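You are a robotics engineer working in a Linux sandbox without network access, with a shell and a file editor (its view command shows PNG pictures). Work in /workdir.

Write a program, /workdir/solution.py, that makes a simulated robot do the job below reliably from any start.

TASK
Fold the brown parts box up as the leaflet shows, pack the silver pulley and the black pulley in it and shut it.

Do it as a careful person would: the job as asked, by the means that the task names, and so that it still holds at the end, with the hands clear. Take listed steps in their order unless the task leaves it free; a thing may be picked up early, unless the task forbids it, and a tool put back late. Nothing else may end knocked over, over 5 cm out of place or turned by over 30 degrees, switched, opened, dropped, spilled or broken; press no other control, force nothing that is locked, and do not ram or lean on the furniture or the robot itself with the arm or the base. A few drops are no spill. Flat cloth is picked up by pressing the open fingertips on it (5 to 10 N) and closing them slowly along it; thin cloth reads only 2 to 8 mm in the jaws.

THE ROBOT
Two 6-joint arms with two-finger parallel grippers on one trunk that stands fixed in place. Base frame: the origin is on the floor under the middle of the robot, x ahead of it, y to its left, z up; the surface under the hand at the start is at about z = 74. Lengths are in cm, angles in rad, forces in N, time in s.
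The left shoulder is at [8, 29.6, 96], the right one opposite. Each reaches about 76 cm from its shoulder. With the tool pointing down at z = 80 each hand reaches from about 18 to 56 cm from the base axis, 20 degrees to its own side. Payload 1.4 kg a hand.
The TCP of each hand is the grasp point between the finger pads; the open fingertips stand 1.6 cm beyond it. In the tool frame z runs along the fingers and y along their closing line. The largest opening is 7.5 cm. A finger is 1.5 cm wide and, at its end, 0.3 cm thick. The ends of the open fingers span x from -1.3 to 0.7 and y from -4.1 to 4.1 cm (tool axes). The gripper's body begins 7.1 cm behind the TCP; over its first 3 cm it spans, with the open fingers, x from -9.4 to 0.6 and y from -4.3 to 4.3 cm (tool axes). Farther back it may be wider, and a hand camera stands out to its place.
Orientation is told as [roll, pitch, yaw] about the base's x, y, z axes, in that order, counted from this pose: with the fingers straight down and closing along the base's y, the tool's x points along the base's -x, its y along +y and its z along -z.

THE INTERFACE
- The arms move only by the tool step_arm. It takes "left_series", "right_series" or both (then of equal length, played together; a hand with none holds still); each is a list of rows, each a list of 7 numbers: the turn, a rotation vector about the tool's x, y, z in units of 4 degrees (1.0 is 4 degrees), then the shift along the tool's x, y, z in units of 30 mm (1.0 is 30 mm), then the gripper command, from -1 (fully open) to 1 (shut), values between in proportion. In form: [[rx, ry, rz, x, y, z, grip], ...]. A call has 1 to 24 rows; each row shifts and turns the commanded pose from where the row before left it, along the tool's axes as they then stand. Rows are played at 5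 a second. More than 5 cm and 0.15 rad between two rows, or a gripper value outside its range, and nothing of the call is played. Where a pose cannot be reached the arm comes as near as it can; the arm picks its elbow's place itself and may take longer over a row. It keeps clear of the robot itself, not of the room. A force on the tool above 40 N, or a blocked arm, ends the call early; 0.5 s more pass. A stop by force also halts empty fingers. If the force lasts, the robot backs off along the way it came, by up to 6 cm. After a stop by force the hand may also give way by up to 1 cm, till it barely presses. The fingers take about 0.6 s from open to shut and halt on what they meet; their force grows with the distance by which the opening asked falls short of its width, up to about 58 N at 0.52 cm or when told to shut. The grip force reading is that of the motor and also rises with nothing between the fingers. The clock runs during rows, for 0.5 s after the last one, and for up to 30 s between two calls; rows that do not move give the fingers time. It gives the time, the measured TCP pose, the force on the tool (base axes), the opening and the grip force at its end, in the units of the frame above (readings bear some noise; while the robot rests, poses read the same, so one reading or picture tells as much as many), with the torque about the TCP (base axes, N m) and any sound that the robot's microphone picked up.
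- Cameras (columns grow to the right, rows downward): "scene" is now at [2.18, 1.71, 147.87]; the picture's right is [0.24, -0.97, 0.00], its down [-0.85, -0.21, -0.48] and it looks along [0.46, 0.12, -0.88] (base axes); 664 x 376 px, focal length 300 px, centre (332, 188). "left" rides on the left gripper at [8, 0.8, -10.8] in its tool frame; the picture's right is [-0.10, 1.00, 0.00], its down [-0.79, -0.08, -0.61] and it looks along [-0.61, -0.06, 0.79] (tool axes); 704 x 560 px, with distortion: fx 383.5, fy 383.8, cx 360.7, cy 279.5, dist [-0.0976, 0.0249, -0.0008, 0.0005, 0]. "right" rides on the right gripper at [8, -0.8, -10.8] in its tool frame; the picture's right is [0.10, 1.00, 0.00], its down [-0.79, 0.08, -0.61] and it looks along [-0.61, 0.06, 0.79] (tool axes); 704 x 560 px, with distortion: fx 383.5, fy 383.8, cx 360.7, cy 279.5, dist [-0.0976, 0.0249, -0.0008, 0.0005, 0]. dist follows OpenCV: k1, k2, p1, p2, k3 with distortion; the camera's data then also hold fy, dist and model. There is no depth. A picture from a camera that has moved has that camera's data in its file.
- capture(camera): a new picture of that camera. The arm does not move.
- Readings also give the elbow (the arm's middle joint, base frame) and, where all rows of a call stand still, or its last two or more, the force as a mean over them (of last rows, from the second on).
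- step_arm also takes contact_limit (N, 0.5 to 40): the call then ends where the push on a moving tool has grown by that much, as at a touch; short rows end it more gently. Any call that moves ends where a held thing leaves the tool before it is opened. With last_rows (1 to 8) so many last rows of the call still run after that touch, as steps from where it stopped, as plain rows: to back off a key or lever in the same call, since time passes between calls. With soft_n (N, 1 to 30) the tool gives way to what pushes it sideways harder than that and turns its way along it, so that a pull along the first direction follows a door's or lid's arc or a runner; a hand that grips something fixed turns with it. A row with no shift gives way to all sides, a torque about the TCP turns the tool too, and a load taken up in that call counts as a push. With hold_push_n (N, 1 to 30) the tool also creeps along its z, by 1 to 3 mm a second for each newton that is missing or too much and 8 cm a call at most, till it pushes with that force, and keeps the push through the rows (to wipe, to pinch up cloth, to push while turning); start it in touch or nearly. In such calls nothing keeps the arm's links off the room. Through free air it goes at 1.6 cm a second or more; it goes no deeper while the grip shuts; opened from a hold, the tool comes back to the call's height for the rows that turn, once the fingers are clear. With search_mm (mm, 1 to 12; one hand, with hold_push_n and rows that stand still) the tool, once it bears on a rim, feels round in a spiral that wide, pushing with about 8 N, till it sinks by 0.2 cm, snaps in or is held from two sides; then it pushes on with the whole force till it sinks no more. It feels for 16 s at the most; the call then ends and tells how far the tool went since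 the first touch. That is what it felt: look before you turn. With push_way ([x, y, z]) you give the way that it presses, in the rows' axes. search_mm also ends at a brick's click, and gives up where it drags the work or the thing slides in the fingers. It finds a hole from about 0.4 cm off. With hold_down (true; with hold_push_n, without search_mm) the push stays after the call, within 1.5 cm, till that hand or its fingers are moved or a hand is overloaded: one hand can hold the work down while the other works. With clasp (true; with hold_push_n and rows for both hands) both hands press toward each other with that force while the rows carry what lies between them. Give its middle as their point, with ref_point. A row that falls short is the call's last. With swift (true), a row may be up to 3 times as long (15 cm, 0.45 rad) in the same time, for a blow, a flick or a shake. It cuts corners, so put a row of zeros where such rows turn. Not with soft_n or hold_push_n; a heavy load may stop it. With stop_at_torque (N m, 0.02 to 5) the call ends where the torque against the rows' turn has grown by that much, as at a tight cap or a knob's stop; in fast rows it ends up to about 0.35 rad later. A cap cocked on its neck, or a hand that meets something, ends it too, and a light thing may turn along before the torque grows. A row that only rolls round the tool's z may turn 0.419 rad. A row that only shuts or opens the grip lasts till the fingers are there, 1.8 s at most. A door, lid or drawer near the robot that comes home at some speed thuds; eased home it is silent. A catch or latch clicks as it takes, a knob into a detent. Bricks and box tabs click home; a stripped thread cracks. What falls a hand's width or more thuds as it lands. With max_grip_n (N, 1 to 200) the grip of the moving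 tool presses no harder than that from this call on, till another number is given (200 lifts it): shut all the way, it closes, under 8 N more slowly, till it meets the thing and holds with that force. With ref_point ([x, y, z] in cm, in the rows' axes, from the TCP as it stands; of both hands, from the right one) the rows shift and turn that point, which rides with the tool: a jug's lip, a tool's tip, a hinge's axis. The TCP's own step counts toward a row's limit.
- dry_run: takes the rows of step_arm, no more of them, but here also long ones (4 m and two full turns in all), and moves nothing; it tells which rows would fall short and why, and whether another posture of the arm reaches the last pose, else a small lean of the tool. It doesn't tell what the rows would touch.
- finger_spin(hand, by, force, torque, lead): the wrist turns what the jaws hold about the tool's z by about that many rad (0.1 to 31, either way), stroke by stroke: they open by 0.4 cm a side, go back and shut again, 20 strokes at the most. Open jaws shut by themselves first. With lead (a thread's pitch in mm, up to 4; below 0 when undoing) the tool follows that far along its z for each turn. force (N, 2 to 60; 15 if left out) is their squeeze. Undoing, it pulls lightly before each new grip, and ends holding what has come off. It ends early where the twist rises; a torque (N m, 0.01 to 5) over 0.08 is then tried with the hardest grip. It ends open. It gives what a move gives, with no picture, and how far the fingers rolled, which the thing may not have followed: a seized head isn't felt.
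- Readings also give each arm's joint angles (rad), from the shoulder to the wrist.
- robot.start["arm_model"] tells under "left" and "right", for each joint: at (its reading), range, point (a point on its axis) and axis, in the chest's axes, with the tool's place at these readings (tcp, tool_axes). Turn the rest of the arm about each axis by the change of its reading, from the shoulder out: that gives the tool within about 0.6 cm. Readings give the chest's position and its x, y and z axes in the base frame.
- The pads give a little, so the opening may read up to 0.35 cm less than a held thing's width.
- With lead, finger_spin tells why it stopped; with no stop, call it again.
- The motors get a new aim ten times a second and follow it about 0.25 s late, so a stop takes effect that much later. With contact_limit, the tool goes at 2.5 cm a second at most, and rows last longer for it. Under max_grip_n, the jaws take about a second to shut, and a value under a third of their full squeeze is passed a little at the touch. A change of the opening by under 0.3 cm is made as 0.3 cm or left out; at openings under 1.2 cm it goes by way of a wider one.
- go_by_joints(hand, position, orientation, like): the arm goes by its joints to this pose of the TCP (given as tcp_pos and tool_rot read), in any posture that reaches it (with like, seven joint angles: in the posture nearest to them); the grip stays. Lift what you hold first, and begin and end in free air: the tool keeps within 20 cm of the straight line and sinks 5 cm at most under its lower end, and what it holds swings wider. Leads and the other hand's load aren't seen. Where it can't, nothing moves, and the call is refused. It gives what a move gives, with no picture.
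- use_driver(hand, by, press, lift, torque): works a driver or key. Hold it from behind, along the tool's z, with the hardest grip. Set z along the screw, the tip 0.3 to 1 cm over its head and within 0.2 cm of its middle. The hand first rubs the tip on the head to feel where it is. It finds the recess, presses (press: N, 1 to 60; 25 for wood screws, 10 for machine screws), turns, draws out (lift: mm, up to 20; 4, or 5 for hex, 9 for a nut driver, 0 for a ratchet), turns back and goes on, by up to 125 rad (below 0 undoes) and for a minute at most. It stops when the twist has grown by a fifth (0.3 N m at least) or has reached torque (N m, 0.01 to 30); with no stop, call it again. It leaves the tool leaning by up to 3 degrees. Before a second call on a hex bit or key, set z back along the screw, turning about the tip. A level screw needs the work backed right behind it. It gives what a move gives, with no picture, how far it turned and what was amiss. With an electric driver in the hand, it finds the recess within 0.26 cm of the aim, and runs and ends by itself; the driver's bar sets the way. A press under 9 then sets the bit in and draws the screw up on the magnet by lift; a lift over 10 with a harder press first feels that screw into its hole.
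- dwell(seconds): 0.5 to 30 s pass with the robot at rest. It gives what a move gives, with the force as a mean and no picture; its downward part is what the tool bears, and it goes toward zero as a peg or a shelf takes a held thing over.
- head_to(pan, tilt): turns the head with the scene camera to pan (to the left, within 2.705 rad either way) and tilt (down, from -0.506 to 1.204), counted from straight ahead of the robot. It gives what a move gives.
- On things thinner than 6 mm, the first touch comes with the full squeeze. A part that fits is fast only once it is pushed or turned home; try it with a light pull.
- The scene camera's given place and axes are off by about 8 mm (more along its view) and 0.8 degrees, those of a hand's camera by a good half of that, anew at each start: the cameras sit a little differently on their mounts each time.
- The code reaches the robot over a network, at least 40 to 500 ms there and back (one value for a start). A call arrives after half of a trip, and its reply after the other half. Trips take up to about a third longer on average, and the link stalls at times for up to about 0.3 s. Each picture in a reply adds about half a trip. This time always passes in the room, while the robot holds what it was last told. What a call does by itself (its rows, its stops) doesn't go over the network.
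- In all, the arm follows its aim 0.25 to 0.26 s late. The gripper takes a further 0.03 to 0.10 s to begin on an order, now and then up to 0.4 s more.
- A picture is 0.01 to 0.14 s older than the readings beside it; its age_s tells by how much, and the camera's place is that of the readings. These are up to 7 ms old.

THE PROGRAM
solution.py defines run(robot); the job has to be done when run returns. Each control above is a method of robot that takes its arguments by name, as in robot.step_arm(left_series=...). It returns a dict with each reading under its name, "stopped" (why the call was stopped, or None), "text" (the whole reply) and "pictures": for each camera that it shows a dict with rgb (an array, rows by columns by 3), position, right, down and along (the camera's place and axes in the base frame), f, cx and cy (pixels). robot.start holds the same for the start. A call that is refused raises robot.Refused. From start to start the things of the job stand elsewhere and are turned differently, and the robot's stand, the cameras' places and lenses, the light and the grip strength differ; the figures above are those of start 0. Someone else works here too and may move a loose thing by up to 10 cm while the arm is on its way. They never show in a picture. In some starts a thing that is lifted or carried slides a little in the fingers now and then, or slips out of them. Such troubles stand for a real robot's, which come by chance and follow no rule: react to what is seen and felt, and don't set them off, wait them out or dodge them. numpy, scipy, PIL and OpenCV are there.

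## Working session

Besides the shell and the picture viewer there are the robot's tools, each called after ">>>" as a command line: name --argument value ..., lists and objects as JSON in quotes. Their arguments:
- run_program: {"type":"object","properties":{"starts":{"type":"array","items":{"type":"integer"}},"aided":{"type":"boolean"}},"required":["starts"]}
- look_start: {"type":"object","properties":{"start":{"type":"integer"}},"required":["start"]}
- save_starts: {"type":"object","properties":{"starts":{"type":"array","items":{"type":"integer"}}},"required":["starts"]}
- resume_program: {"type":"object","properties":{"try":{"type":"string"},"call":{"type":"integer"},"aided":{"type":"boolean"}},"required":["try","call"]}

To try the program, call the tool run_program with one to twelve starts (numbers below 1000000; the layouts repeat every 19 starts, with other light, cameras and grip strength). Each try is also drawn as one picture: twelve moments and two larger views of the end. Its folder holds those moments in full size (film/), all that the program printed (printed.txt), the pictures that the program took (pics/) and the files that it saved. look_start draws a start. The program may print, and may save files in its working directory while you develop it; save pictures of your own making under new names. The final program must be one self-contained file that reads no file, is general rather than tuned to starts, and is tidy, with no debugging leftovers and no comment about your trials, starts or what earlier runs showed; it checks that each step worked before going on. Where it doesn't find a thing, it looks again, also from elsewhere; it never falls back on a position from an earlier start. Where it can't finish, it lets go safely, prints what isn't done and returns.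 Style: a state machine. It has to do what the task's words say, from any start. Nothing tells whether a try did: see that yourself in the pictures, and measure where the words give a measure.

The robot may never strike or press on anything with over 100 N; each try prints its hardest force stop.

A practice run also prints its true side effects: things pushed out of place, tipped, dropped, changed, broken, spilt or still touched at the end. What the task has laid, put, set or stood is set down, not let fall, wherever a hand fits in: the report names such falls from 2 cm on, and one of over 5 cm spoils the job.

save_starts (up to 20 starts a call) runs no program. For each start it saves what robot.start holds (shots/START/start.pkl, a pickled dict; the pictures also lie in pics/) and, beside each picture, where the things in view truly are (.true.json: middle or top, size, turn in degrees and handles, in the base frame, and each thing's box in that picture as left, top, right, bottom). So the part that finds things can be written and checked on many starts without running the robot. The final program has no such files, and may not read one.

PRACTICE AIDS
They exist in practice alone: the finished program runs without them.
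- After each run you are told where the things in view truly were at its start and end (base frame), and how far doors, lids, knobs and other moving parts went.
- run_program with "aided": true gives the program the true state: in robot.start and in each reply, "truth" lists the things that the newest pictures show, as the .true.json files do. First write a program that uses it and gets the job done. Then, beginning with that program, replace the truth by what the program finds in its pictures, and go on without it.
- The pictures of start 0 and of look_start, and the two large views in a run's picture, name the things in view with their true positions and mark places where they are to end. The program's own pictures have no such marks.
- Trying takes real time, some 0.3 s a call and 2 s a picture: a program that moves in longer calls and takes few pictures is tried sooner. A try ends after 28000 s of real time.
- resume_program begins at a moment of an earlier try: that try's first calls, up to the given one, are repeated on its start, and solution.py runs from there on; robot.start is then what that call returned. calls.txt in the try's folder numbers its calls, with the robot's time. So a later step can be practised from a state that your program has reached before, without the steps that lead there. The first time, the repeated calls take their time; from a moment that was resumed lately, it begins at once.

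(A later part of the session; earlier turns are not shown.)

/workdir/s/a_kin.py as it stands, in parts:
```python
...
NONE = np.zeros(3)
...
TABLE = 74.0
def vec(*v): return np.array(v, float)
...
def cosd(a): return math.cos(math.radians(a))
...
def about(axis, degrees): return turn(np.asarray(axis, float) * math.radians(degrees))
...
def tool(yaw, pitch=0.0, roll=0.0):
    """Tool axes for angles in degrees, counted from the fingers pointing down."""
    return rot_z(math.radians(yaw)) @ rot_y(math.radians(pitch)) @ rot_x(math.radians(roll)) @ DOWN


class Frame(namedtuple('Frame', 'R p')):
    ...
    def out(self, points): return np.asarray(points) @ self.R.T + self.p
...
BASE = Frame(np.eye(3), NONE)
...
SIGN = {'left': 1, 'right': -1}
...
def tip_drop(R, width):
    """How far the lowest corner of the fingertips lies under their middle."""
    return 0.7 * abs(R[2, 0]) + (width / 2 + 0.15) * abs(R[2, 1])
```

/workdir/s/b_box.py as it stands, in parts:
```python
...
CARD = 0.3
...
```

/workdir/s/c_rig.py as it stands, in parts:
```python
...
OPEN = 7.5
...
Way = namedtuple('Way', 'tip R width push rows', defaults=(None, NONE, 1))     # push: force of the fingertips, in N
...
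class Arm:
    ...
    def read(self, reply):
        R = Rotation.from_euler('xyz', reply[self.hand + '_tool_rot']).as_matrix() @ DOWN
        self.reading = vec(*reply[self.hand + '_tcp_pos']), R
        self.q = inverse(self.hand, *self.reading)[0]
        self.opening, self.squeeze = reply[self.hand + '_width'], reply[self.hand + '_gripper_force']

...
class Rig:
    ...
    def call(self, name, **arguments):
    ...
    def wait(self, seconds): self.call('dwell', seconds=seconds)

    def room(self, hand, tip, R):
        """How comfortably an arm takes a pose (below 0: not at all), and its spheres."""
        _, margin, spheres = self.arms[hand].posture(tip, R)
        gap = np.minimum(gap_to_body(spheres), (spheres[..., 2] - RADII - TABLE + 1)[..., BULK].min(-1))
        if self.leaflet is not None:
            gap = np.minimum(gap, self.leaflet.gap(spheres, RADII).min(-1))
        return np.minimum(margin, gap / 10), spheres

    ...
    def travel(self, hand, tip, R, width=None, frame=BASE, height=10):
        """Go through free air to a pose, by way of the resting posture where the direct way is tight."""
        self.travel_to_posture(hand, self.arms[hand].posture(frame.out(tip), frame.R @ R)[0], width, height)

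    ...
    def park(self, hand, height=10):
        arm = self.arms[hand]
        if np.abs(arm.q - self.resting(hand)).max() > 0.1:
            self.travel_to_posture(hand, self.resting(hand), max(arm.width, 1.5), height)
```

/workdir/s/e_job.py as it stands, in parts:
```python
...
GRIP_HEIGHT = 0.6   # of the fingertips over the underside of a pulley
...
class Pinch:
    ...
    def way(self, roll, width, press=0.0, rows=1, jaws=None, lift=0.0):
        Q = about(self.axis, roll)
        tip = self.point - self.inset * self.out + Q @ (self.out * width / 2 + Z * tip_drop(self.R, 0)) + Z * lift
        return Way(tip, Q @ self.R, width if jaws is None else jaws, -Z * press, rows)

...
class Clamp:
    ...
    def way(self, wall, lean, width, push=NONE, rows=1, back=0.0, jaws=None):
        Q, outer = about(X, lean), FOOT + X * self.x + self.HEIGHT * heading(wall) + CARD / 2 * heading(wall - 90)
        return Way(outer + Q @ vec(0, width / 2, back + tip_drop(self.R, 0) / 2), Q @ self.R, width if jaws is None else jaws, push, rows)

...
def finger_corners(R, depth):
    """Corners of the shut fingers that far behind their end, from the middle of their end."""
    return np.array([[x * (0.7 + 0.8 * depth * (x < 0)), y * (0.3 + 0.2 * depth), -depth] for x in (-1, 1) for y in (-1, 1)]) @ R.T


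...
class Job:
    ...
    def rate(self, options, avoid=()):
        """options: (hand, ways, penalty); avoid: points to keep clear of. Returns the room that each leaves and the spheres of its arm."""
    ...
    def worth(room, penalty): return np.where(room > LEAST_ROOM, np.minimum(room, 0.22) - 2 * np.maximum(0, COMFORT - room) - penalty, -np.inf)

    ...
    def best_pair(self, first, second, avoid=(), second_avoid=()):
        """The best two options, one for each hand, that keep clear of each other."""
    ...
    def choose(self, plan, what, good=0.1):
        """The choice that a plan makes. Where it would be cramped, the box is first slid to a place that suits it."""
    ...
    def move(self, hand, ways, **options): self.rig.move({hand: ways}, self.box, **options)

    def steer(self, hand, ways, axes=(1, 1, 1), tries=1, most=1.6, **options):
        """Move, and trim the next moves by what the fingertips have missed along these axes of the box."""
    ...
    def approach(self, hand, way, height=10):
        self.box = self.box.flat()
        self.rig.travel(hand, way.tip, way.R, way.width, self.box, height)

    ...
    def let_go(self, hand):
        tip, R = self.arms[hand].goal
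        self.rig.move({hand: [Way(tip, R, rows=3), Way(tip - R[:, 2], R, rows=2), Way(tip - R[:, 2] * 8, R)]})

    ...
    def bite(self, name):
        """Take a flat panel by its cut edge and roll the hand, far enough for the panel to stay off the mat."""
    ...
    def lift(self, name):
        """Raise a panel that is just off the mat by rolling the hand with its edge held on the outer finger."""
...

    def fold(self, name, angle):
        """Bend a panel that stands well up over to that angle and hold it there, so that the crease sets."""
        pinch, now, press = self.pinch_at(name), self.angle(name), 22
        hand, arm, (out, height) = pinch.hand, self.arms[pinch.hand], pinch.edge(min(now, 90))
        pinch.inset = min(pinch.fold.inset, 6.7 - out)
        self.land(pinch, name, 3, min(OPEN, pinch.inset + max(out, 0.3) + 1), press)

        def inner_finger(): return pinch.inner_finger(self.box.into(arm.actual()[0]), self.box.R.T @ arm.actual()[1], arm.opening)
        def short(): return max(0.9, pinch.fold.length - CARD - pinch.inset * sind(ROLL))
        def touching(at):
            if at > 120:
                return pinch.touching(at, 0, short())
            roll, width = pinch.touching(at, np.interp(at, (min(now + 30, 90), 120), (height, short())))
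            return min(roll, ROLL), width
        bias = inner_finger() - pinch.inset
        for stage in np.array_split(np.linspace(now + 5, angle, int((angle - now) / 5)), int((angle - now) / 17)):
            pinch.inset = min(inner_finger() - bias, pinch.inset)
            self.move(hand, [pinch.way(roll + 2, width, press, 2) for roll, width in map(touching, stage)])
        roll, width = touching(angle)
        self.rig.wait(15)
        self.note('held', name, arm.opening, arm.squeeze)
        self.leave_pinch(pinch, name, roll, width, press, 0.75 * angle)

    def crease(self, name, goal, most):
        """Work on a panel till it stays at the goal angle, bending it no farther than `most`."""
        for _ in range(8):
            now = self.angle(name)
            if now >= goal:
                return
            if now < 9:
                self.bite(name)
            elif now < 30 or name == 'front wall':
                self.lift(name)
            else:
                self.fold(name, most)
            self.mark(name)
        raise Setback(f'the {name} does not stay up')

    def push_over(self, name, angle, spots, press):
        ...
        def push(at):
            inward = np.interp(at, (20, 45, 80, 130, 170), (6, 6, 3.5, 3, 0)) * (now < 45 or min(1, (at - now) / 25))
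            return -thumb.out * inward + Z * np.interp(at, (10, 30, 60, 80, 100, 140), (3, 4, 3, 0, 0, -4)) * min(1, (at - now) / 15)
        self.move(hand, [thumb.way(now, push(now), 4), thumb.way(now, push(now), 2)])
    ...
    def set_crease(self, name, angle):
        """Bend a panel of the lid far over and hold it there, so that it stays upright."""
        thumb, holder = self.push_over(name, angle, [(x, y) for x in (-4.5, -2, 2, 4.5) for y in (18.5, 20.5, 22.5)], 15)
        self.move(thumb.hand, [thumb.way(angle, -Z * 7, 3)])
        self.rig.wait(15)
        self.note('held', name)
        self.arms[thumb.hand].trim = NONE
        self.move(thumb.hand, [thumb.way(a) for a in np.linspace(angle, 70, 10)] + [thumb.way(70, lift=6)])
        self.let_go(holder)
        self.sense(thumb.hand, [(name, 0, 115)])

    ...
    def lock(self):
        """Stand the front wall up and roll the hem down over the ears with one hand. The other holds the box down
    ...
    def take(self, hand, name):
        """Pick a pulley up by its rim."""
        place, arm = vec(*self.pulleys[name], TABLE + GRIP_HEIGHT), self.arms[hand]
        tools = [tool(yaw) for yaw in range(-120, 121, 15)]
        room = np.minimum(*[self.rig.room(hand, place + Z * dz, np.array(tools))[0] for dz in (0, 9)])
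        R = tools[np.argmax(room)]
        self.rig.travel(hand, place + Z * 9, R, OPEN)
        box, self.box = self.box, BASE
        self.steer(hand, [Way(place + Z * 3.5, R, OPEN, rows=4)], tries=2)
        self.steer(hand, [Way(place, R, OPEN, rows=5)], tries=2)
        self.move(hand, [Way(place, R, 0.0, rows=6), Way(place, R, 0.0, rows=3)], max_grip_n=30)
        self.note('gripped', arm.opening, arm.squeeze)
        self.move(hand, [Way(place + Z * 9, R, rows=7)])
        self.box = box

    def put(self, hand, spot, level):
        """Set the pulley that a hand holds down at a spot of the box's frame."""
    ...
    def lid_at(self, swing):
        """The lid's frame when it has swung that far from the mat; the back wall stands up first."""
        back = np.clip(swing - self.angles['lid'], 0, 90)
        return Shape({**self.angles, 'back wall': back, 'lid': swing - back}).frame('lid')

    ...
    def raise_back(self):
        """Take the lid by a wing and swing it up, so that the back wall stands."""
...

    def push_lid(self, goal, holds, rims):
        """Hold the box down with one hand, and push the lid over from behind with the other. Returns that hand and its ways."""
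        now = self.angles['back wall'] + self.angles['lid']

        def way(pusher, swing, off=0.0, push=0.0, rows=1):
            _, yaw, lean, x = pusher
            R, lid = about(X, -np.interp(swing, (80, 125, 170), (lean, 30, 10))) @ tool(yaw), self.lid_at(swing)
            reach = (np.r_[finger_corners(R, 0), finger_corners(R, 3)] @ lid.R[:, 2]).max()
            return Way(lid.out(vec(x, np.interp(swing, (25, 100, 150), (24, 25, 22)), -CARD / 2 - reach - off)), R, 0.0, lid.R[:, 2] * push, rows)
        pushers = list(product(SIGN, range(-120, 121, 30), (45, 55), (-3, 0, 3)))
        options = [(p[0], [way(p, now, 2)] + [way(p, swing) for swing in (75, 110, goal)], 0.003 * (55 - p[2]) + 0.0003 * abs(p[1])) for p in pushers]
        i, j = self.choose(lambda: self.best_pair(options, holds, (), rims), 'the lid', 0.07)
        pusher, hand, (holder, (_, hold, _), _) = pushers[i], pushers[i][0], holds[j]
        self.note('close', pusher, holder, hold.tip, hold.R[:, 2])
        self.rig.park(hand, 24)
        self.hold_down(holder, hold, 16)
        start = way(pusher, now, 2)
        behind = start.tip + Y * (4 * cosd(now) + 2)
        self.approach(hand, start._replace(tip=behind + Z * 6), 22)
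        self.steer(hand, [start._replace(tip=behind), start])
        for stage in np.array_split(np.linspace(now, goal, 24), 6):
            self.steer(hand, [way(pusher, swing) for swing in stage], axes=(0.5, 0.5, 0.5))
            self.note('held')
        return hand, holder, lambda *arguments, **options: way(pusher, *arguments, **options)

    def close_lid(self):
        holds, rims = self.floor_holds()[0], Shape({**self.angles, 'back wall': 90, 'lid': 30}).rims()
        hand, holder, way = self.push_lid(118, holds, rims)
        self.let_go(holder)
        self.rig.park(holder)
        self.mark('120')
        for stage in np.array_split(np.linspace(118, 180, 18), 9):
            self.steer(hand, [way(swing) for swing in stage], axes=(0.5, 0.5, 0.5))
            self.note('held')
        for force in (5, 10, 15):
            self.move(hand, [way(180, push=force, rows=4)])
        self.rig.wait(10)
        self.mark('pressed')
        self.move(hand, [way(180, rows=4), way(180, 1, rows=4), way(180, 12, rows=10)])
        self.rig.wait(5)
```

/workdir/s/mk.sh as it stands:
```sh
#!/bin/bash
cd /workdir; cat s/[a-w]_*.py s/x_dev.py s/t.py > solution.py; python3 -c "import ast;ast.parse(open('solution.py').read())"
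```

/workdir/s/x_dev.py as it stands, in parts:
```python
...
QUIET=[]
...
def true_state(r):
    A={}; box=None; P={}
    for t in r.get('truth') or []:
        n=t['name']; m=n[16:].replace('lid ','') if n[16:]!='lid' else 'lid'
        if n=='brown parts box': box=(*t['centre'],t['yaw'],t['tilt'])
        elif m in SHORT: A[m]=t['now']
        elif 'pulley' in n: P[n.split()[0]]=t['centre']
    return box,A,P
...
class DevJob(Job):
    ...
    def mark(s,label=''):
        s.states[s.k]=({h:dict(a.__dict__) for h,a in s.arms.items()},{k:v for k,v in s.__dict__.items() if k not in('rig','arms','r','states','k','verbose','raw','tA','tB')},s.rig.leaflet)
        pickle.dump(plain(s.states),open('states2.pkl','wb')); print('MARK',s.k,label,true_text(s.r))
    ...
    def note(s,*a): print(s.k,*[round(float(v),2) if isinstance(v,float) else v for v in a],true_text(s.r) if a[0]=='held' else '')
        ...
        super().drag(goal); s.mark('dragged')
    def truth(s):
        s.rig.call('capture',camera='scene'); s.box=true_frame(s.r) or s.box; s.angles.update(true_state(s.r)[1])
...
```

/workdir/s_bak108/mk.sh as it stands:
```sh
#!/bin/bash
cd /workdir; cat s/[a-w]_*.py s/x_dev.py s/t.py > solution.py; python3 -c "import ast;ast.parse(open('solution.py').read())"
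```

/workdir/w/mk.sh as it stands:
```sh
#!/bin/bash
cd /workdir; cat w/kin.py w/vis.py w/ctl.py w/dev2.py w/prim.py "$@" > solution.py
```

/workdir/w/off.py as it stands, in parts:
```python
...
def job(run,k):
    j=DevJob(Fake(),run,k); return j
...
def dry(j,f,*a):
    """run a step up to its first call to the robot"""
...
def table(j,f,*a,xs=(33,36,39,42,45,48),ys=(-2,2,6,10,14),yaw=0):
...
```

>>> resume_program --try "117_start6" --call 731 --aided true

```text
start 6: the program ran to its end; ended at 1958 s after 38 calls; force stops 0; side effects: none; picture: runs/121_start6/film.png
truly, at the start (base frame, cm): brown parts box middle [34.8, 3.3, 74.1], turned -19.0 degrees; silver pulley middle [51.8, -10.0, 75.3], turned 134.0 degrees; brown parts box inside top [34.9, 3.5, 74.3], turned -19.0 degrees; black pulley middle [29.3, -18.9, 75.3], turned 109.0 degrees; brown parts box left back ear middle [27.6, 16.4, 74.1], turned to 0.0 degrees (shut 90.0, open 0.0); brown parts box back wall middle [38.1, 12.9, 74.1], turned to -0.0 degrees (shut 90.0, open 0.0); brown parts box left side middle [24.3, 6.9, 74.1], turned to 0.0 degrees (shut 90.0, open 0.0); brown parts box left lid wing middle [31.7, 25.5, 74.1], turned to 0.0 degrees (shut 90.0, open 0.0); brown parts box lid middle [41.2, 22.0, 74.1], turned to 0.0 degrees (shut 90.0, open 0.0); brown parts box inner wall middle [30.1, -10.5, 74.1], turned to 0.0 degrees (shut 90.0, open 0.0); brown parts box right back ear middle [48.6, 9.3, 74.1], turned to 0.0 degrees (shut 90.0, open 0.0); brown parts box left front ear middle [21.0, -2.8, 74.1], turned to 0.0 degrees (shut 90.0, open 0.0); brown parts box wall top middle [30.8, -8.4, 74.1], turned to 0.0 degrees (shut 90.0, open 0.0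); brown parts box front wall middle [31.6, -6.3, 74.1], turned to -0.0 degrees (shut 90.0, open 0.0); brown parts box right side middle [45.3, -0.3, 74.1], turned to 0.0 degrees (shut 90.0, open 0.0); brown parts box right lid wing middle [50.9, 19.0, 74.1], turned to 0.0 degrees (shut 90.0, open 0.0)
truly, at the end (base frame, cm): brown parts box middle [42.0, 0.6, 74.2], turned -5.0 degrees; silver pulley middle [52.4, -10.5, 75.3], turned 132.0 degrees; black pulley middle [29.3, -18.9, 75.3], turned 109.0 degrees; brown parts box left lid wing middle [35.4, 21.3, 75.6], turned to 100.2 degrees (shut 90.0, open 0.0); brown parts box lid flap middle [44.4, 27.6, 75.7], turned to 99.8 degrees (shut 90.0, open 0.0); brown parts box lid middle [43.8, 20.3, 74.1], turned to 0.0 degrees (shut 90.0, open 0.0); brown parts box right lid wing middle [52.2, 19.8, 75.6], turned to 101.4 degrees (shut 90.0, open 0.0); brown parts box left back ear middle [35.9, 9.1, 76.0], turned to 87.4 degrees (shut 90.0, open 0.0); brown parts box back wall middle [42.9, 10.7, 74.2], turned to -0.0 degrees (shut 90.0, open 0.0); brown parts box left side middle [33.0, 1.4, 76.1], turned to 91.9 degrees (shut 90.0, open 0.0); brown parts box right back ear middle [49.6, 7.7, 76.0], turned to 93.3 degrees (shut 90.0, open 0.0); brown parts box right side middle [51.1, -0.2, 76.1], turned to 91.9 degrees (shut 90.0, open 0.0); brown parts box wall top middle [41.4, -7.2, 78.1], turned to 82.3 degrees (shut 90.0, open 0.0); leaflet middle [71.7, 10.3, 87.3], turned -97.0 degrees
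truly, parts that move: brown parts box left back ear turns from 90 (shut) to 0 (open) degrees: 0 at the start, 0 to 87.4 on the way, 87.4 at the end; brown parts box back wall turns from 90 (shut) to 0 (open) degrees: -0 at the start, -0 to -0 on the way, -0 at the end; brown parts box left side turns from 90 (shut) to 0 (open) degrees: 0 at the start, 0 to 91.9 on the way, 91.9 at the end; brown parts box left lid wing turns from 90 (shut) to 0 (open) degrees: 0 at the start, 0 to 166.8 on the way, 100.2 at the end; brown parts box lid turns from 90 (shut) to 0 (open) degrees: 0 at the start, 0 to 0 on the way, 0 at the end; brown parts box inner wall turns from 90 (shut) to 0 (open) degrees: 0 at the start, 0 to 96.5 on the way, 96.5 at the end; brown parts box right back ear turns from 90 (shut) to 0 (open) degrees: 0 at the start, 0 to 93.3 on the way, 93.3 at the end; brown parts box left front ear turns from 90 (shut) to 0 (open) degrees: 0 at the start, 0 to 0 on the way, 0 at the end
 101 BAD RS 86 true 92
  747 r to [-10.87  19.3    1.32] err [0.13 0.21 0.38] [ 0.3  0.1 -0.1] w0.0/0.0 g44.5 F [ 0.  1. -0.] LW=87 B(42.1,0.6,74.2,-5.0,0)
  748 r to [-10.87  19.3    0.12] err [-0.1  -0.68 -0.36] [-1.2  0.6 -0.3] w0.0/0.0 g44.6 F [-1. -5.  8.] LW=87 B(42.1,0.6,74.2,-5.0,0)
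748 touch -0.0 -0.01 
  749 r to [-10.87  19.3    0.62] err [-0.01 -0.29 -0.29] [-0.7 -0.  -0.3] w0.0/0.0 g44.3 F [-2. -6.  2.] LW=87 B(42.1,0.6,74.2,-5.0,0)
  750 r to [-10.47  19.3    1.89] err [-0.17 -0.22 -0.97] [-0.6 -0.1 -0.2] w0.0/0.0 g44.3 F [ 1.  5. -1.] LW=87 B(42.1,0.6,74.2,-5.0,0)
  751 r to [-9.67 19.3   1.89] err [-0.19 -0.12 -0.53] [-0.2 -0.  -0.1] w0.0/0.0 g44.1 F [-1. -1. -0.] LW=87 B(42.1,0.6,74.2,-5.0,0)
  753 r to [-9.19 19.3   1.91] err [ 0.06 -0.13 -0.07] [-0.6 -0.4 -0.5] w0.0/0.0 g44.2 F [-4. -7.  1.] LW=92 B(42.1,0.6,74.2,-5.0,0)
  754 r to [-8.68 19.3   1.83] err [-0.03 -0.24 -0.09] [-0.6 -0.2 -0.1] w0.0/0.0 g45.0 F [-4. -2.  1.] LW=106 B(42.1,0.6,74.2,-5.0,0)
  755 r to [-8.2  19.3   1.65] err [-0.98 -0.87 -1.33] [-2.5  2.   0.2] w0.0/0.0 g45.1 F [-4. -3.  2.] LW=92 B(42.1,0.6,74.2,-5.0,0)
  756 r to [-8.5  19.3   1.78] err [-0.58 -0.92 -1.26] [-2.9  2.   0.5] w0.0/0.0 g44.1 F [-3.  2. -1.] LW=90 B(42.1,0.6,74.2,-5.0,0)
  757 r to [-8.5  19.3   1.78] err [-0.58 -1.03 -1.04] [-3.2  3.   0.7] w0.0/0.0 g44.5 F [-4. -1. -1.] LW=90 B(42.1,0.6,74.2,-5.0,0)
  758 r to [-8.5  19.3   1.78] err [-0.48 -1.12 -0.48] [-3.6  3.6  0.8] w0.0/0.0 g45.1 F [-4. -1. -1.] LW=96 B(42.1,0.6,74.2,-5.0,0)
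  759 r to [-8.47 19.3   1.77] err [ 1.32 -0.51  1.33] [-1.7  1.1 -0.2] w0.0/0.0 g44.4 F [-1.  3.  1.] LW=121 B(42.1,0.6,74.2,-5.0,0)
  760 r to [-7.72 19.3   1.23] err [ 1.32 -0.59  1.55] [-1.4 -0.8 -0.9] w0.0/0.0 g44.1 F [-2. -7.  4.] LW=129 B(42.1,0.6,74.2,-5.0,0)
  761 r to [-7.58 19.3   0.92] err [ 1.39 -0.44  1.38] [-0.7 -2.2 -1.5] w0.0/0.0 g44.4 F [2. 1. 4.] LW=142 B(42.1,0.6,74.2,-5.0,0)
  762 r to [-7.58 19.3   0.92] err [ 1.28 -0.35  1.04] [-0.3 -3.  -2.1] w0.0/0.0 g45.0 F [3. 1. 4.] LW=148 B(42.1,0.6,74.2,-5.0,0)
  763 r to [-7.58 19.3   0.92] err [ 0.31 -0.23  0.12] [-0.1 -3.4 -1.8] w0.0/0.0 g44.6 F [2. 2. 5.] LW=162 B(42.1,0.6,74.2,-5.0,0)
  764 r to [-7.58 19.3   0.92] err [-0.4  -0.27 -0.32] [-0.1 -2.5 -1.3] w0.0/0.0 g44.7 F [3. 5. 5.] LW=166 B(42.1,0.6,74.2,-5.0,0)
765 held left wing LW=167 B(42.1,0.6,74.2,-5.0,0)
  see 769 right [-0.2   0.19  0.35] 207/0.48 353/0.32 LW=95 BAD LW 95 true 100 BAD RS 86 true 92
MARK 769 lw LW=100 B(42.0,0.6,74.2,-5.0,0)
```

```bash
cd /workdir; python3 - <<'E'
s=open('s/e_job.py').read()
s=s.replace("np.interp(at, (10, 30, 60, 80, 100, 140), (3, 4, 3, 0, 0, -4))","np.interp(at, (10, 30, 60, 80, 125, 155), (3, 4, 3, 0, 0, -4))")
a=s.index("        place, arm = vec(*self.pulleys[name], TABLE + GRIP_HEIGHT), self.arms[hand]")
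b=s.index("        box, self.box = self.box, BASE")
s=s[:a]+'''        arm, tools = self.arms[hand], [tool(yaw) for yaw in range(-120, 121, 15)]
        for _ in range(4):
            place = vec(*self.pulleys[name], TABLE + GRIP_HEIGHT)
            R = tools[np.argmax(np.minimum(*[self.rig.room(hand, place + Z * dz, np.array(tools))[0] for dz in (0, 9)]))]
            self.rig.travel(hand, place + Z * 9, R, OPEN)
            self.find_pulley(name, hand)
            if np.linalg.norm(self.pulleys[name] - place[:2]) < 1.5:
                break
        place = vec(*self.pulleys[name], TABLE + GRIP_HEIGHT)
'''+s[b:]
open('s/e_job.py','w').write(s)
s=open('s/x_dev.py').read()
s=s.replace("    def truth(s):","    def find_pulley(s,name,hand):\n        s.rig.call('capture',camera=hand); P=true_state(s.r)[2]\n        if name not in P: s.rig.call('capture',camera='scene'); P=true_state(s.r)[2]\n        s.pulleys[name]=vec(*P[name][:2])\n    def truth(s):")
open('s/x_dev.py','w').write(s)
E
cat > s/t.py <<'E'
def run(robot):
    j=DevJob(robot,'121',769); QUIET[:]='LBE','RBE','LFE','RFE','FW','WT','IW','LS','RS'
    j.raise_back(); j.mark('bw'); j.truth()
    j.pulleys={'silver':(52.4,-10.5),'black':(29.3,-18.9)}
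    j.rig.park('left')
    for n,spot in (('black',(-4,2.5)),('silver',(4,2.5))):
        j.take('right',n); j.put('right',spot,CARD); j.truth(); print(true_state(j.r)[2]); j.mark(n)
    j.close_lid(); j.truth(); j.mark('closed')
E
sh s/mk.sh
```

```text
(no output)
```

>>> resume_program --try "121_start6" --call 769 --aided true

```text
start 6: the program ran to its end; ended at 2146 s after 80 calls; force stops 0; side effects: none; picture: runs/122_start6/film.png
truly, at the start (base frame, cm): brown parts box middle [34.8, 3.3, 74.1], turned -19.0 degrees; silver pulley middle [51.8, -10.0, 75.3], turned 134.0 degrees; brown parts box inside top [34.9, 3.5, 74.3], turned -19.0 degrees; black pulley middle [29.3, -18.9, 75.3], turned 109.0 degrees; brown parts box left back ear middle [27.6, 16.4, 74.1], turned to 0.0 degrees (shut 90.0, open 0.0); brown parts box back wall middle [38.1, 12.9, 74.1], turned to -0.0 degrees (shut 90.0, open 0.0); brown parts box left side middle [24.3, 6.9, 74.1], turned to 0.0 degrees (shut 90.0, open 0.0); brown parts box left lid wing middle [31.7, 25.5, 74.1], turned to 0.0 degrees (shut 90.0, open 0.0); brown parts box lid middle [41.2, 22.0, 74.1], turned to 0.0 degrees (shut 90.0, open 0.0); brown parts box inner wall middle [30.1, -10.5, 74.1], turned to 0.0 degrees (shut 90.0, open 0.0); brown parts box right back ear middle [48.6, 9.3, 74.1], turned to 0.0 degrees (shut 90.0, open 0.0); brown parts box left front ear middle [21.0, -2.8, 74.1], turned to 0.0 degrees (shut 90.0, open 0.0); brown parts box wall top middle [30.8, -8.4, 74.1], turned to 0.0 degrees (shut 90.0, open 0.0); brown parts box front wall middle [31.6, -6.3, 74.1], turned to -0.0 degrees (shut 90.0, open 0.0); brown parts box right side middle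 [45.3, -0.3, 74.1], turned to 0.0 degrees (shut 90.0, open 0.0); brown parts box right lid wing middle [50.9, 19.0, 74.1], turned to 0.0 degrees (shut 90.0, open 0.0)
truly, at the end (base frame, cm): brown parts box middle [41.9, 0.6, 74.1], turned -4.0 degrees; silver pulley middle [45.6, 2.8, 75.6], turned -7.0 degrees; brown parts box inside top [41.9, 0.8, 74.3], turned -4.0 degrees; black pulley middle [37.8, 3.2, 75.6], turned 29.0 degrees; brown parts box lid flap middle [42.2, 5.3, 91.1], turned to 100.2 degrees (shut 90.0, open 0.0); brown parts box right lid wing middle [50.7, 6.9, 84.3], turned to 101.3 degrees (shut 90.0, open 0.0); brown parts box lid middle [42.4, 8.9, 84.5], turned to 55.5 degrees (shut 90.0, open 0.0); brown parts box wall top middle [41.4, -7.2, 78.1], turned to 82.3 degrees (shut 90.0, open 0.0); brown parts box right side middle [51.0, 0.0, 76.1], turned to 91.9 degrees (shut 90.0, open 0.0); brown parts box inner wall middle [41.4, -6.8, 76.2], turned to 96.6 degrees (shut 90.0, open 0.0); brown parts box front wall middle [41.3, -7.5, 76.1], turned to 89.3 degrees (shut 90.0, open 0.0); brown parts box left lid wing middle [33.8, 8.0, 84.3], turned to 95.7 degrees (shut 90.0, open 0.0); brown parts box right back ear middle [49.2, 8.0, 76.0], turned to 89.1 degrees (shut 90.0, open 0.0); brown parts box left front ear middle [34.7, -6.7, 76.0], turned to 89.5 degrees (shut 90.0, open 0.0); brown parts box back wall middle [42.5, 10.0, 75.7], turned to 51.8 degrees (shut 90.0, open 0.0); brown parts box left side middle [32.8, 1.2, 76.1], turned to 91.9 degrees (shut 90.0, open 0.0)
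truly, parts that move: brown parts box left back ear turns from 90 (shut) to 0 (open) degrees: 0 at the start, 0 to 91.1 on the way, 91.1 at the end; brown parts box back wall turns from 90 (shut) to 0 (open) degrees: -0 at the start, -0 to 90.8 on the way, 51.8 at the end; brown parts box left side turns from 90 (shut) to 0 (open) degrees: 0 at the start, 0 to 91.9 on the way, 91.9 at the end; brown parts box left lid wing turns from 90 (shut) to 0 (open) degrees: 0 at the start, 0 to 166.8 on the way, 95.7 at the end; brown parts box lid turns from 90 (shut) to 0 (open) degrees: 0 at the start, 0 to 92.1 on the way, 55.5 at the end; brown parts box inner wall turns from 90 (shut) to 0 (open) degrees: 0 at the start, 0 to 96.6 on the way, 96.6 at the end; brown parts box right back ear turns from 90 (shut) to 0 (open) degrees: 0 at the start, 0 to 93.3 on the way, 89.1 at the end; brown parts box left front ear turns from 90 (shut) to 0 (open) degrees: 0 at the start, 0 to 89.5 on the way, 89.5 at the end
769 worth the lid 0.15 
769 raise ('left', 'left', 21.5, 8) right [ 0.   -3.    0.37] [ 0.    0.45 -0.89] 
780 held BW=11 LW=97 RW=101 FL=100 B(42.0,0.6,74.1,-5.0,0)
781 held BW=29 LID=4 LW=97 RW=101 FL=100 B(42.0,0.6,74.2,-5.0,1)
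782 held BW=48 LID=4 LW=97 RW=101 FL=100 B(42.0,0.6,74.5,-5.0,3)
783 held BW=68 LID=4 LW=97 RW=101 FL=100 B(42.0,0.6,74.5,-5.0,3)
784 held BW=68 LID=4 LW=97 RW=101 FL=100 B(41.9,0.6,74.5,-4.0,3)
  see 788 None [-0.07 -0.05  0.  ] 529/0.45 BW=32 LID=1 BAD RS 88 true 92 BAD RW 97 true 101 BAD WT 85 true 82 BAD IW 98 true 96
MARK 788 bw BW=32 LW=96 RW=101 FL=100 B(41.9,0.6,74.1,-4.0,0)
796 gripped 4.91 26.0 
{'silver': [52.4, -10.5, 75.3], 'black': [37.8, 3.2, 75.6]}
MARK 803 black BW=32 LW=96 RW=101 B(41.9,0.6,74.1,-4.0,0)
810 gripped 5.31 30.6 
{'silver': [45.6, 2.8, 75.6], 'black': [37.8, 3.2, 75.6]}
MARK 819 silver BW=32 RW=101 B(41.9,0.6,74.1,-4.0,0)
819 worth the lid 0.19 
819 close ('left', 0, 55, 3) right [-5.   -4.    0.57] [ 0.32  0.32 -0.89] 
826 held BW=41 LW=96 RW=101 FL=100 B(41.9,0.6,74.1,-4.0,0)
827 held BW=54 LID=4 LW=96 RW=101 FL=100 B(41.9,0.6,74.1,-4.0,0)
828 held BW=67 LID=7 LW=96 RW=101 FL=100 B(41.9,0.6,74.1,-4.0,0)
829 held BW=81 LID=8 LW=96 RW=101 FL=100 B(41.9,0.6,74.1,-4.0,0)
830 held BW=91 LID=11 LW=96 RW=101 FL=100 B(41.9,0.6,74.1,-4.0,0)
831 held BW=91 LID=25 LW=96 RW=101 FL=100 B(41.9,0.6,74.1,-4.0,0)
MARK 833 120 BW=91 LID=25 LW=96 RW=101 FL=100 B(41.9,0.6,74.1,-4.0,0)
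834 held BW=91 LID=30 LW=96 RW=101 FL=100 B(41.9,0.6,74.1,-4.0,0)
835 held BW=91 LID=37 LW=96 RW=101 FL=100 B(41.9,0.6,74.1,-4.0,0)
836 held BW=91 LID=44 LW=96 RW=101 FL=100 B(41.9,0.6,74.1,-4.0,0)
837 held BW=91 LID=52 LW=96 RW=101 FL=100 B(41.9,0.6,74.1,-4.0,0)
838 held BW=91 LID=59 LW=96 RW=101 FL=100 B(41.9,0.6,74.1,-4.0,0)
839 held BW=91 LID=67 LW=96 RW=101 FL=100 B(41.9,0.6,74.1,-4.0,0)
840 held BW=91 LID=75 LW=96 RW=101 FL=100 B(41.9,0.6,74.1,-4.0,0)
841 held BW=91 LID=83 LW=96 RW=101 FL=100 B(41.9,0.6,74.1,-4.0,0)
842 held BW=91 LID=88 LW=96 RW=101 FL=100 B(41.9,0.6,74.1,-4.0,0)
MARK 846 pressed BW=91 LID=92 LW=96 RW=101 FL=103 B(41.9,0.6,74.1,-4.0,0)
MARK 849 closed BW=52 LID=56 LW=96 RW=101 FL=100 B(41.9,0.6,74.1,-4.0,0)
```

```bash
cd /workdir; python3 - <<'E'
s=open('s/e_job.py').read()
a=s.index("    def push_lid(self, goal, holds, rims):")
s=s[:a]+'''    def close_lid(self):
        """One hand pushes the lid over from behind and then backs the box. The other takes the lid over, bends the flap
        in with its front finger and leads it down behind the front wall, where its spring keeps the lid shut."""
        now, handover, lean = self.angles['back wall'] + self.angles['lid'], 153, 16

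        def pushing(pusher, swing, off=0.0):
            _, yaw, slant, x = pusher
            R, lid = about(X, -np.interp(swing, (80, 125), (slant, 40))) @ tool(yaw), self.lid_at(swing)
            reach = (np.r_[finger_corners(R, 0), finger_corners(R, 3)] @ lid.R[:, 2]).max()
            return Way(lid.out(vec(x, np.interp(swing, (25, 100, handover), (24, 25, 19)), -CARD / 2 - reach - off)), R, 0.0)

        def backing(pusher, x, off=NONE, push=0.0, rows=1):
            R = about(X, -25) @ tool(pusher[1])
            return Way(vec(x, 8.16 + CARD / 2 - finger_corners(R, 0)[:, 1].min(), 2.4) + off, R, 0.0, -Y * push, rows)

        def guiding(guide, swing, ahead=0.0, off=0.0, roll=lean, pull=0.0, press=0.0, rows=1):
            _, yaw, pitch, x = guide
            lid, Q = self.lid_at(swing), about(X, 180 + roll)
            rear = vec(x, 27.5 - OPEN / cosd(lean) + ahead, -CARD / 2 - off - tip_drop(tool(yaw, pitch), 0))
            return Way(lid.out(rear - Q @ Y * OPEN / 2), lid.R @ Q @ tool(yaw, pitch), OPEN, lid.R @ vec(0, -pull, press), rows)
        pushers = list(product(SIGN, range(-120, 121, 30), (45, 55), (-5, -2, 2, 5)))
        guides = list(product(SIGN, (0, 180), (-20, -10, 0, 10), (-3, 0, 3)))
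        options = [(p[0], [pushing(p, handover), backing(p, 0)], 0.003 * (55 - p[2]) + 0.0003 * abs(p[1])) for p in pushers]
        whole = [(p[0], [pushing(p, now, 2)] + [pushing(p, swing) for swing in (75, 110)], 0) for p in pushers]
        second = [(g[0], [guiding(g, handover, 3, 5), guiding(g, handover, 3), guiding(g, 172), guiding(g, 180, roll=-4)], 0.002 * abs(g[2])) for g in guides]

        def plan():
            room = self.rate(whole)[0]
            return self.best_pair([(hand, ways, penalty + 0.22 - min(0.22, self.worth(r, 0))) for (hand, ways, penalty), r in zip(options, room)], second)
        i, j = self.choose(plan, 'the lid', 0.05)
        pusher, guide = pushers[i], guides[j]
        hand, other = pusher[0], guide[0]
        self.note('close', pusher, guide)
        self.rig.park(other)
        start = pushing(pusher, now, 2)
        behind = start.tip + Y * (4 * cosd(now) + 2)
        self.approach(hand, start._replace(tip=behind + Z * 6), 22)
        self.steer(hand, [start._replace(tip=behind), start])
        for stage in np.array_split(np.linspace(now, handover, 28), 7):
            self.steer(hand, [pushing(pusher, swing) for swing in stage], axes=(0.5, 0.5, 0.5))
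            self.note('held')
        self.angles.update({'back wall': 90, 'lid': handover - 90})
        self.approach(other, guiding(guide, handover, 3, 5), 18)
        self.mark('hover')
        self.steer(other, [guiding(guide, handover + 2, 3, rows=5)], tries=2)
        self.move(hand, [pushing(pusher, handover, 2), backing(pusher, guide[3], vec(0, 2, 5))])
        self.steer(hand, [backing(pusher, guide[3], Y * 1.2, rows=4), backing(pusher, guide[3], Y * 0.3, rows=3)])
        self.mark('backed')
        for ahead, pull in ((2, 0), (1.3, 2), (0.6, 4), (0, 6), (0, 7)):
            self.rig.move({hand: [backing(pusher, guide[3], push=pull, rows=3)], other: [guiding(guide, handover + 4, ahead, pull=pull, rows=3)]}, self.box)
            self.note('held')
        for swing in np.linspace(handover + 6, 172, 6):
            self.steer(other, [guiding(guide, swing, pull=7, rows=2)], axes=Z)
            self.note('held')
        self.mark('tucked')
        self.rig.move({hand: [backing(pusher, guide[3], push=1, rows=4)], other: [guiding(guide, 174, 0.3, roll=10, press=2, rows=4)]}, self.box)
        self.note('held')
        self.move(other, [guiding(guide, 177, 0.8, roll=2, press=5, rows=4), guiding(guide, 180, 0.8, roll=-4, press=12, rows=5)])
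        self.note('held')
        self.move(hand, [backing(pusher, guide[3], Y * 1.5, rows=3), backing(pusher, guide[3], vec(0, 4, 9))])
        self.rig.wait(15)
        self.mark('pressed')
        self.let_go(other)
        for _ in range(3):
            self.rig.wait(10)
            self.truth()
            self.note('held')
'''
s=s.replace("""            if now < 9:
                self.bite(name)
            elif now < 30 or name == 'front wall':
                self.lift(name)
            else:
                self.fold(name, most)
""","""            if now < 9:
                self.bite(name)
            elif name in ('front wall', 'inner wall'):
                self.lift(name)
            else:
                self.set_crease(name, most)
""")
a=s.index("    def fold(self, name, angle):"); b=s.index("    def crease(self, name, goal, most):")
s=s[:a]+s[b:]
s=s.replace("[(x, y) for x in (-4.5, -2, 2, 4.5) for y in (18.5, 20.5, 22.5)], 15)","[(x, y) for x in (-4.5, -2, 2, 4.5) for y in (18.5, 20.5, 22.5)] if 'wing' in name else [(0, 0), (0, 3), (0, 15)], 15)")
s=s.replace("self.move(thumb.hand, [thumb.way(angle, -Z * 7, 3)])\n        self.rig.wait(15)","if angle > 150:\n            self.move(thumb.hand, [thumb.way(angle, -Z * 7, 3)])\n        self.rig.wait(15)")
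s=s.replace("[thumb.way(a) for a in np.linspace(angle, 70, 10)] + [thumb.way(70, lift=6)]","[thumb.way(a) for a in np.linspace(angle, 0.42 * angle, 10)] + [thumb.way(0.42 * angle, lift=6)]")
open('s/e_job.py','w').write(s)
E
cat > s/t.py <<'E'
def run(robot):
    j=DevJob(robot,'098',439); QUIET[:]='LBE','RBE','LFE','RFE'; j.home=vec(41,8,0)
    j.lock(); j.truth(); j.mark('locked'); QUIET.extend(['FW','WT','IW','LS','RS'])
    j.crease('flap',48,105); j.crease('left wing',93,165); j.crease('right wing',93,165)
    j.raise_back(); j.mark('bw'); j.truth()
E
sh s/mk.sh; cd w; cat > e.py <<'E'
from off import *
j=job('122',819); dry(j,'close_lid'); j.note=lambda *a:None
table(j,'close_lid',ys=(-2,2,8))
j=job('098',439); j.home=vec(41,8,0); print(j.angles); j.angles['flap']=20; j.note=lambda *a:None; table(j,'set_crease','flap',105,ys=(-2,2,8))
E
python3 e.py
```

```text
819 relocate the lid 0.04 [41.9   0.64 -3.83] 0.04 
819 worth the lid 0.04 
819 close ('left', 0, 55, 5) ('right', 0, -10, -3) 
  0.4s
close_lid () yaw 0
-2 [ 0.04  0.04  0.04  0.04  0.04 -0.11]
2 [ 0.04  0.04  0.04  0.04  0.02 -0.11]
8 [-0.04 -0.06 -0.01 -0.06  -inf  -inf]
{'left side': 91.7, 'right side': 92.3, 'left front ear': 90.6, 'right front ear': 91.1, 'left back ear': 87.5, 'right back ear': 93.5, 'front wall': 24.4, 'wall top': 47.6, 'inner wall': 46.6, 'back wall': -0.0, 'lid': -0.0, 'left wing': 0.1, 'right wing': np.float64(-0.13149981949795436), 'flap': np.float64(92.86159198691246)}
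set_crease ('flap', 105) yaw 0
-2 [0.23 0.23 0.23 0.23 0.23 0.23]
2 [0.23 0.23 0.23 0.23 0.23 0.22]
8 [0.23 0.23 0.23 0.22 0.2  0.2 ]
```

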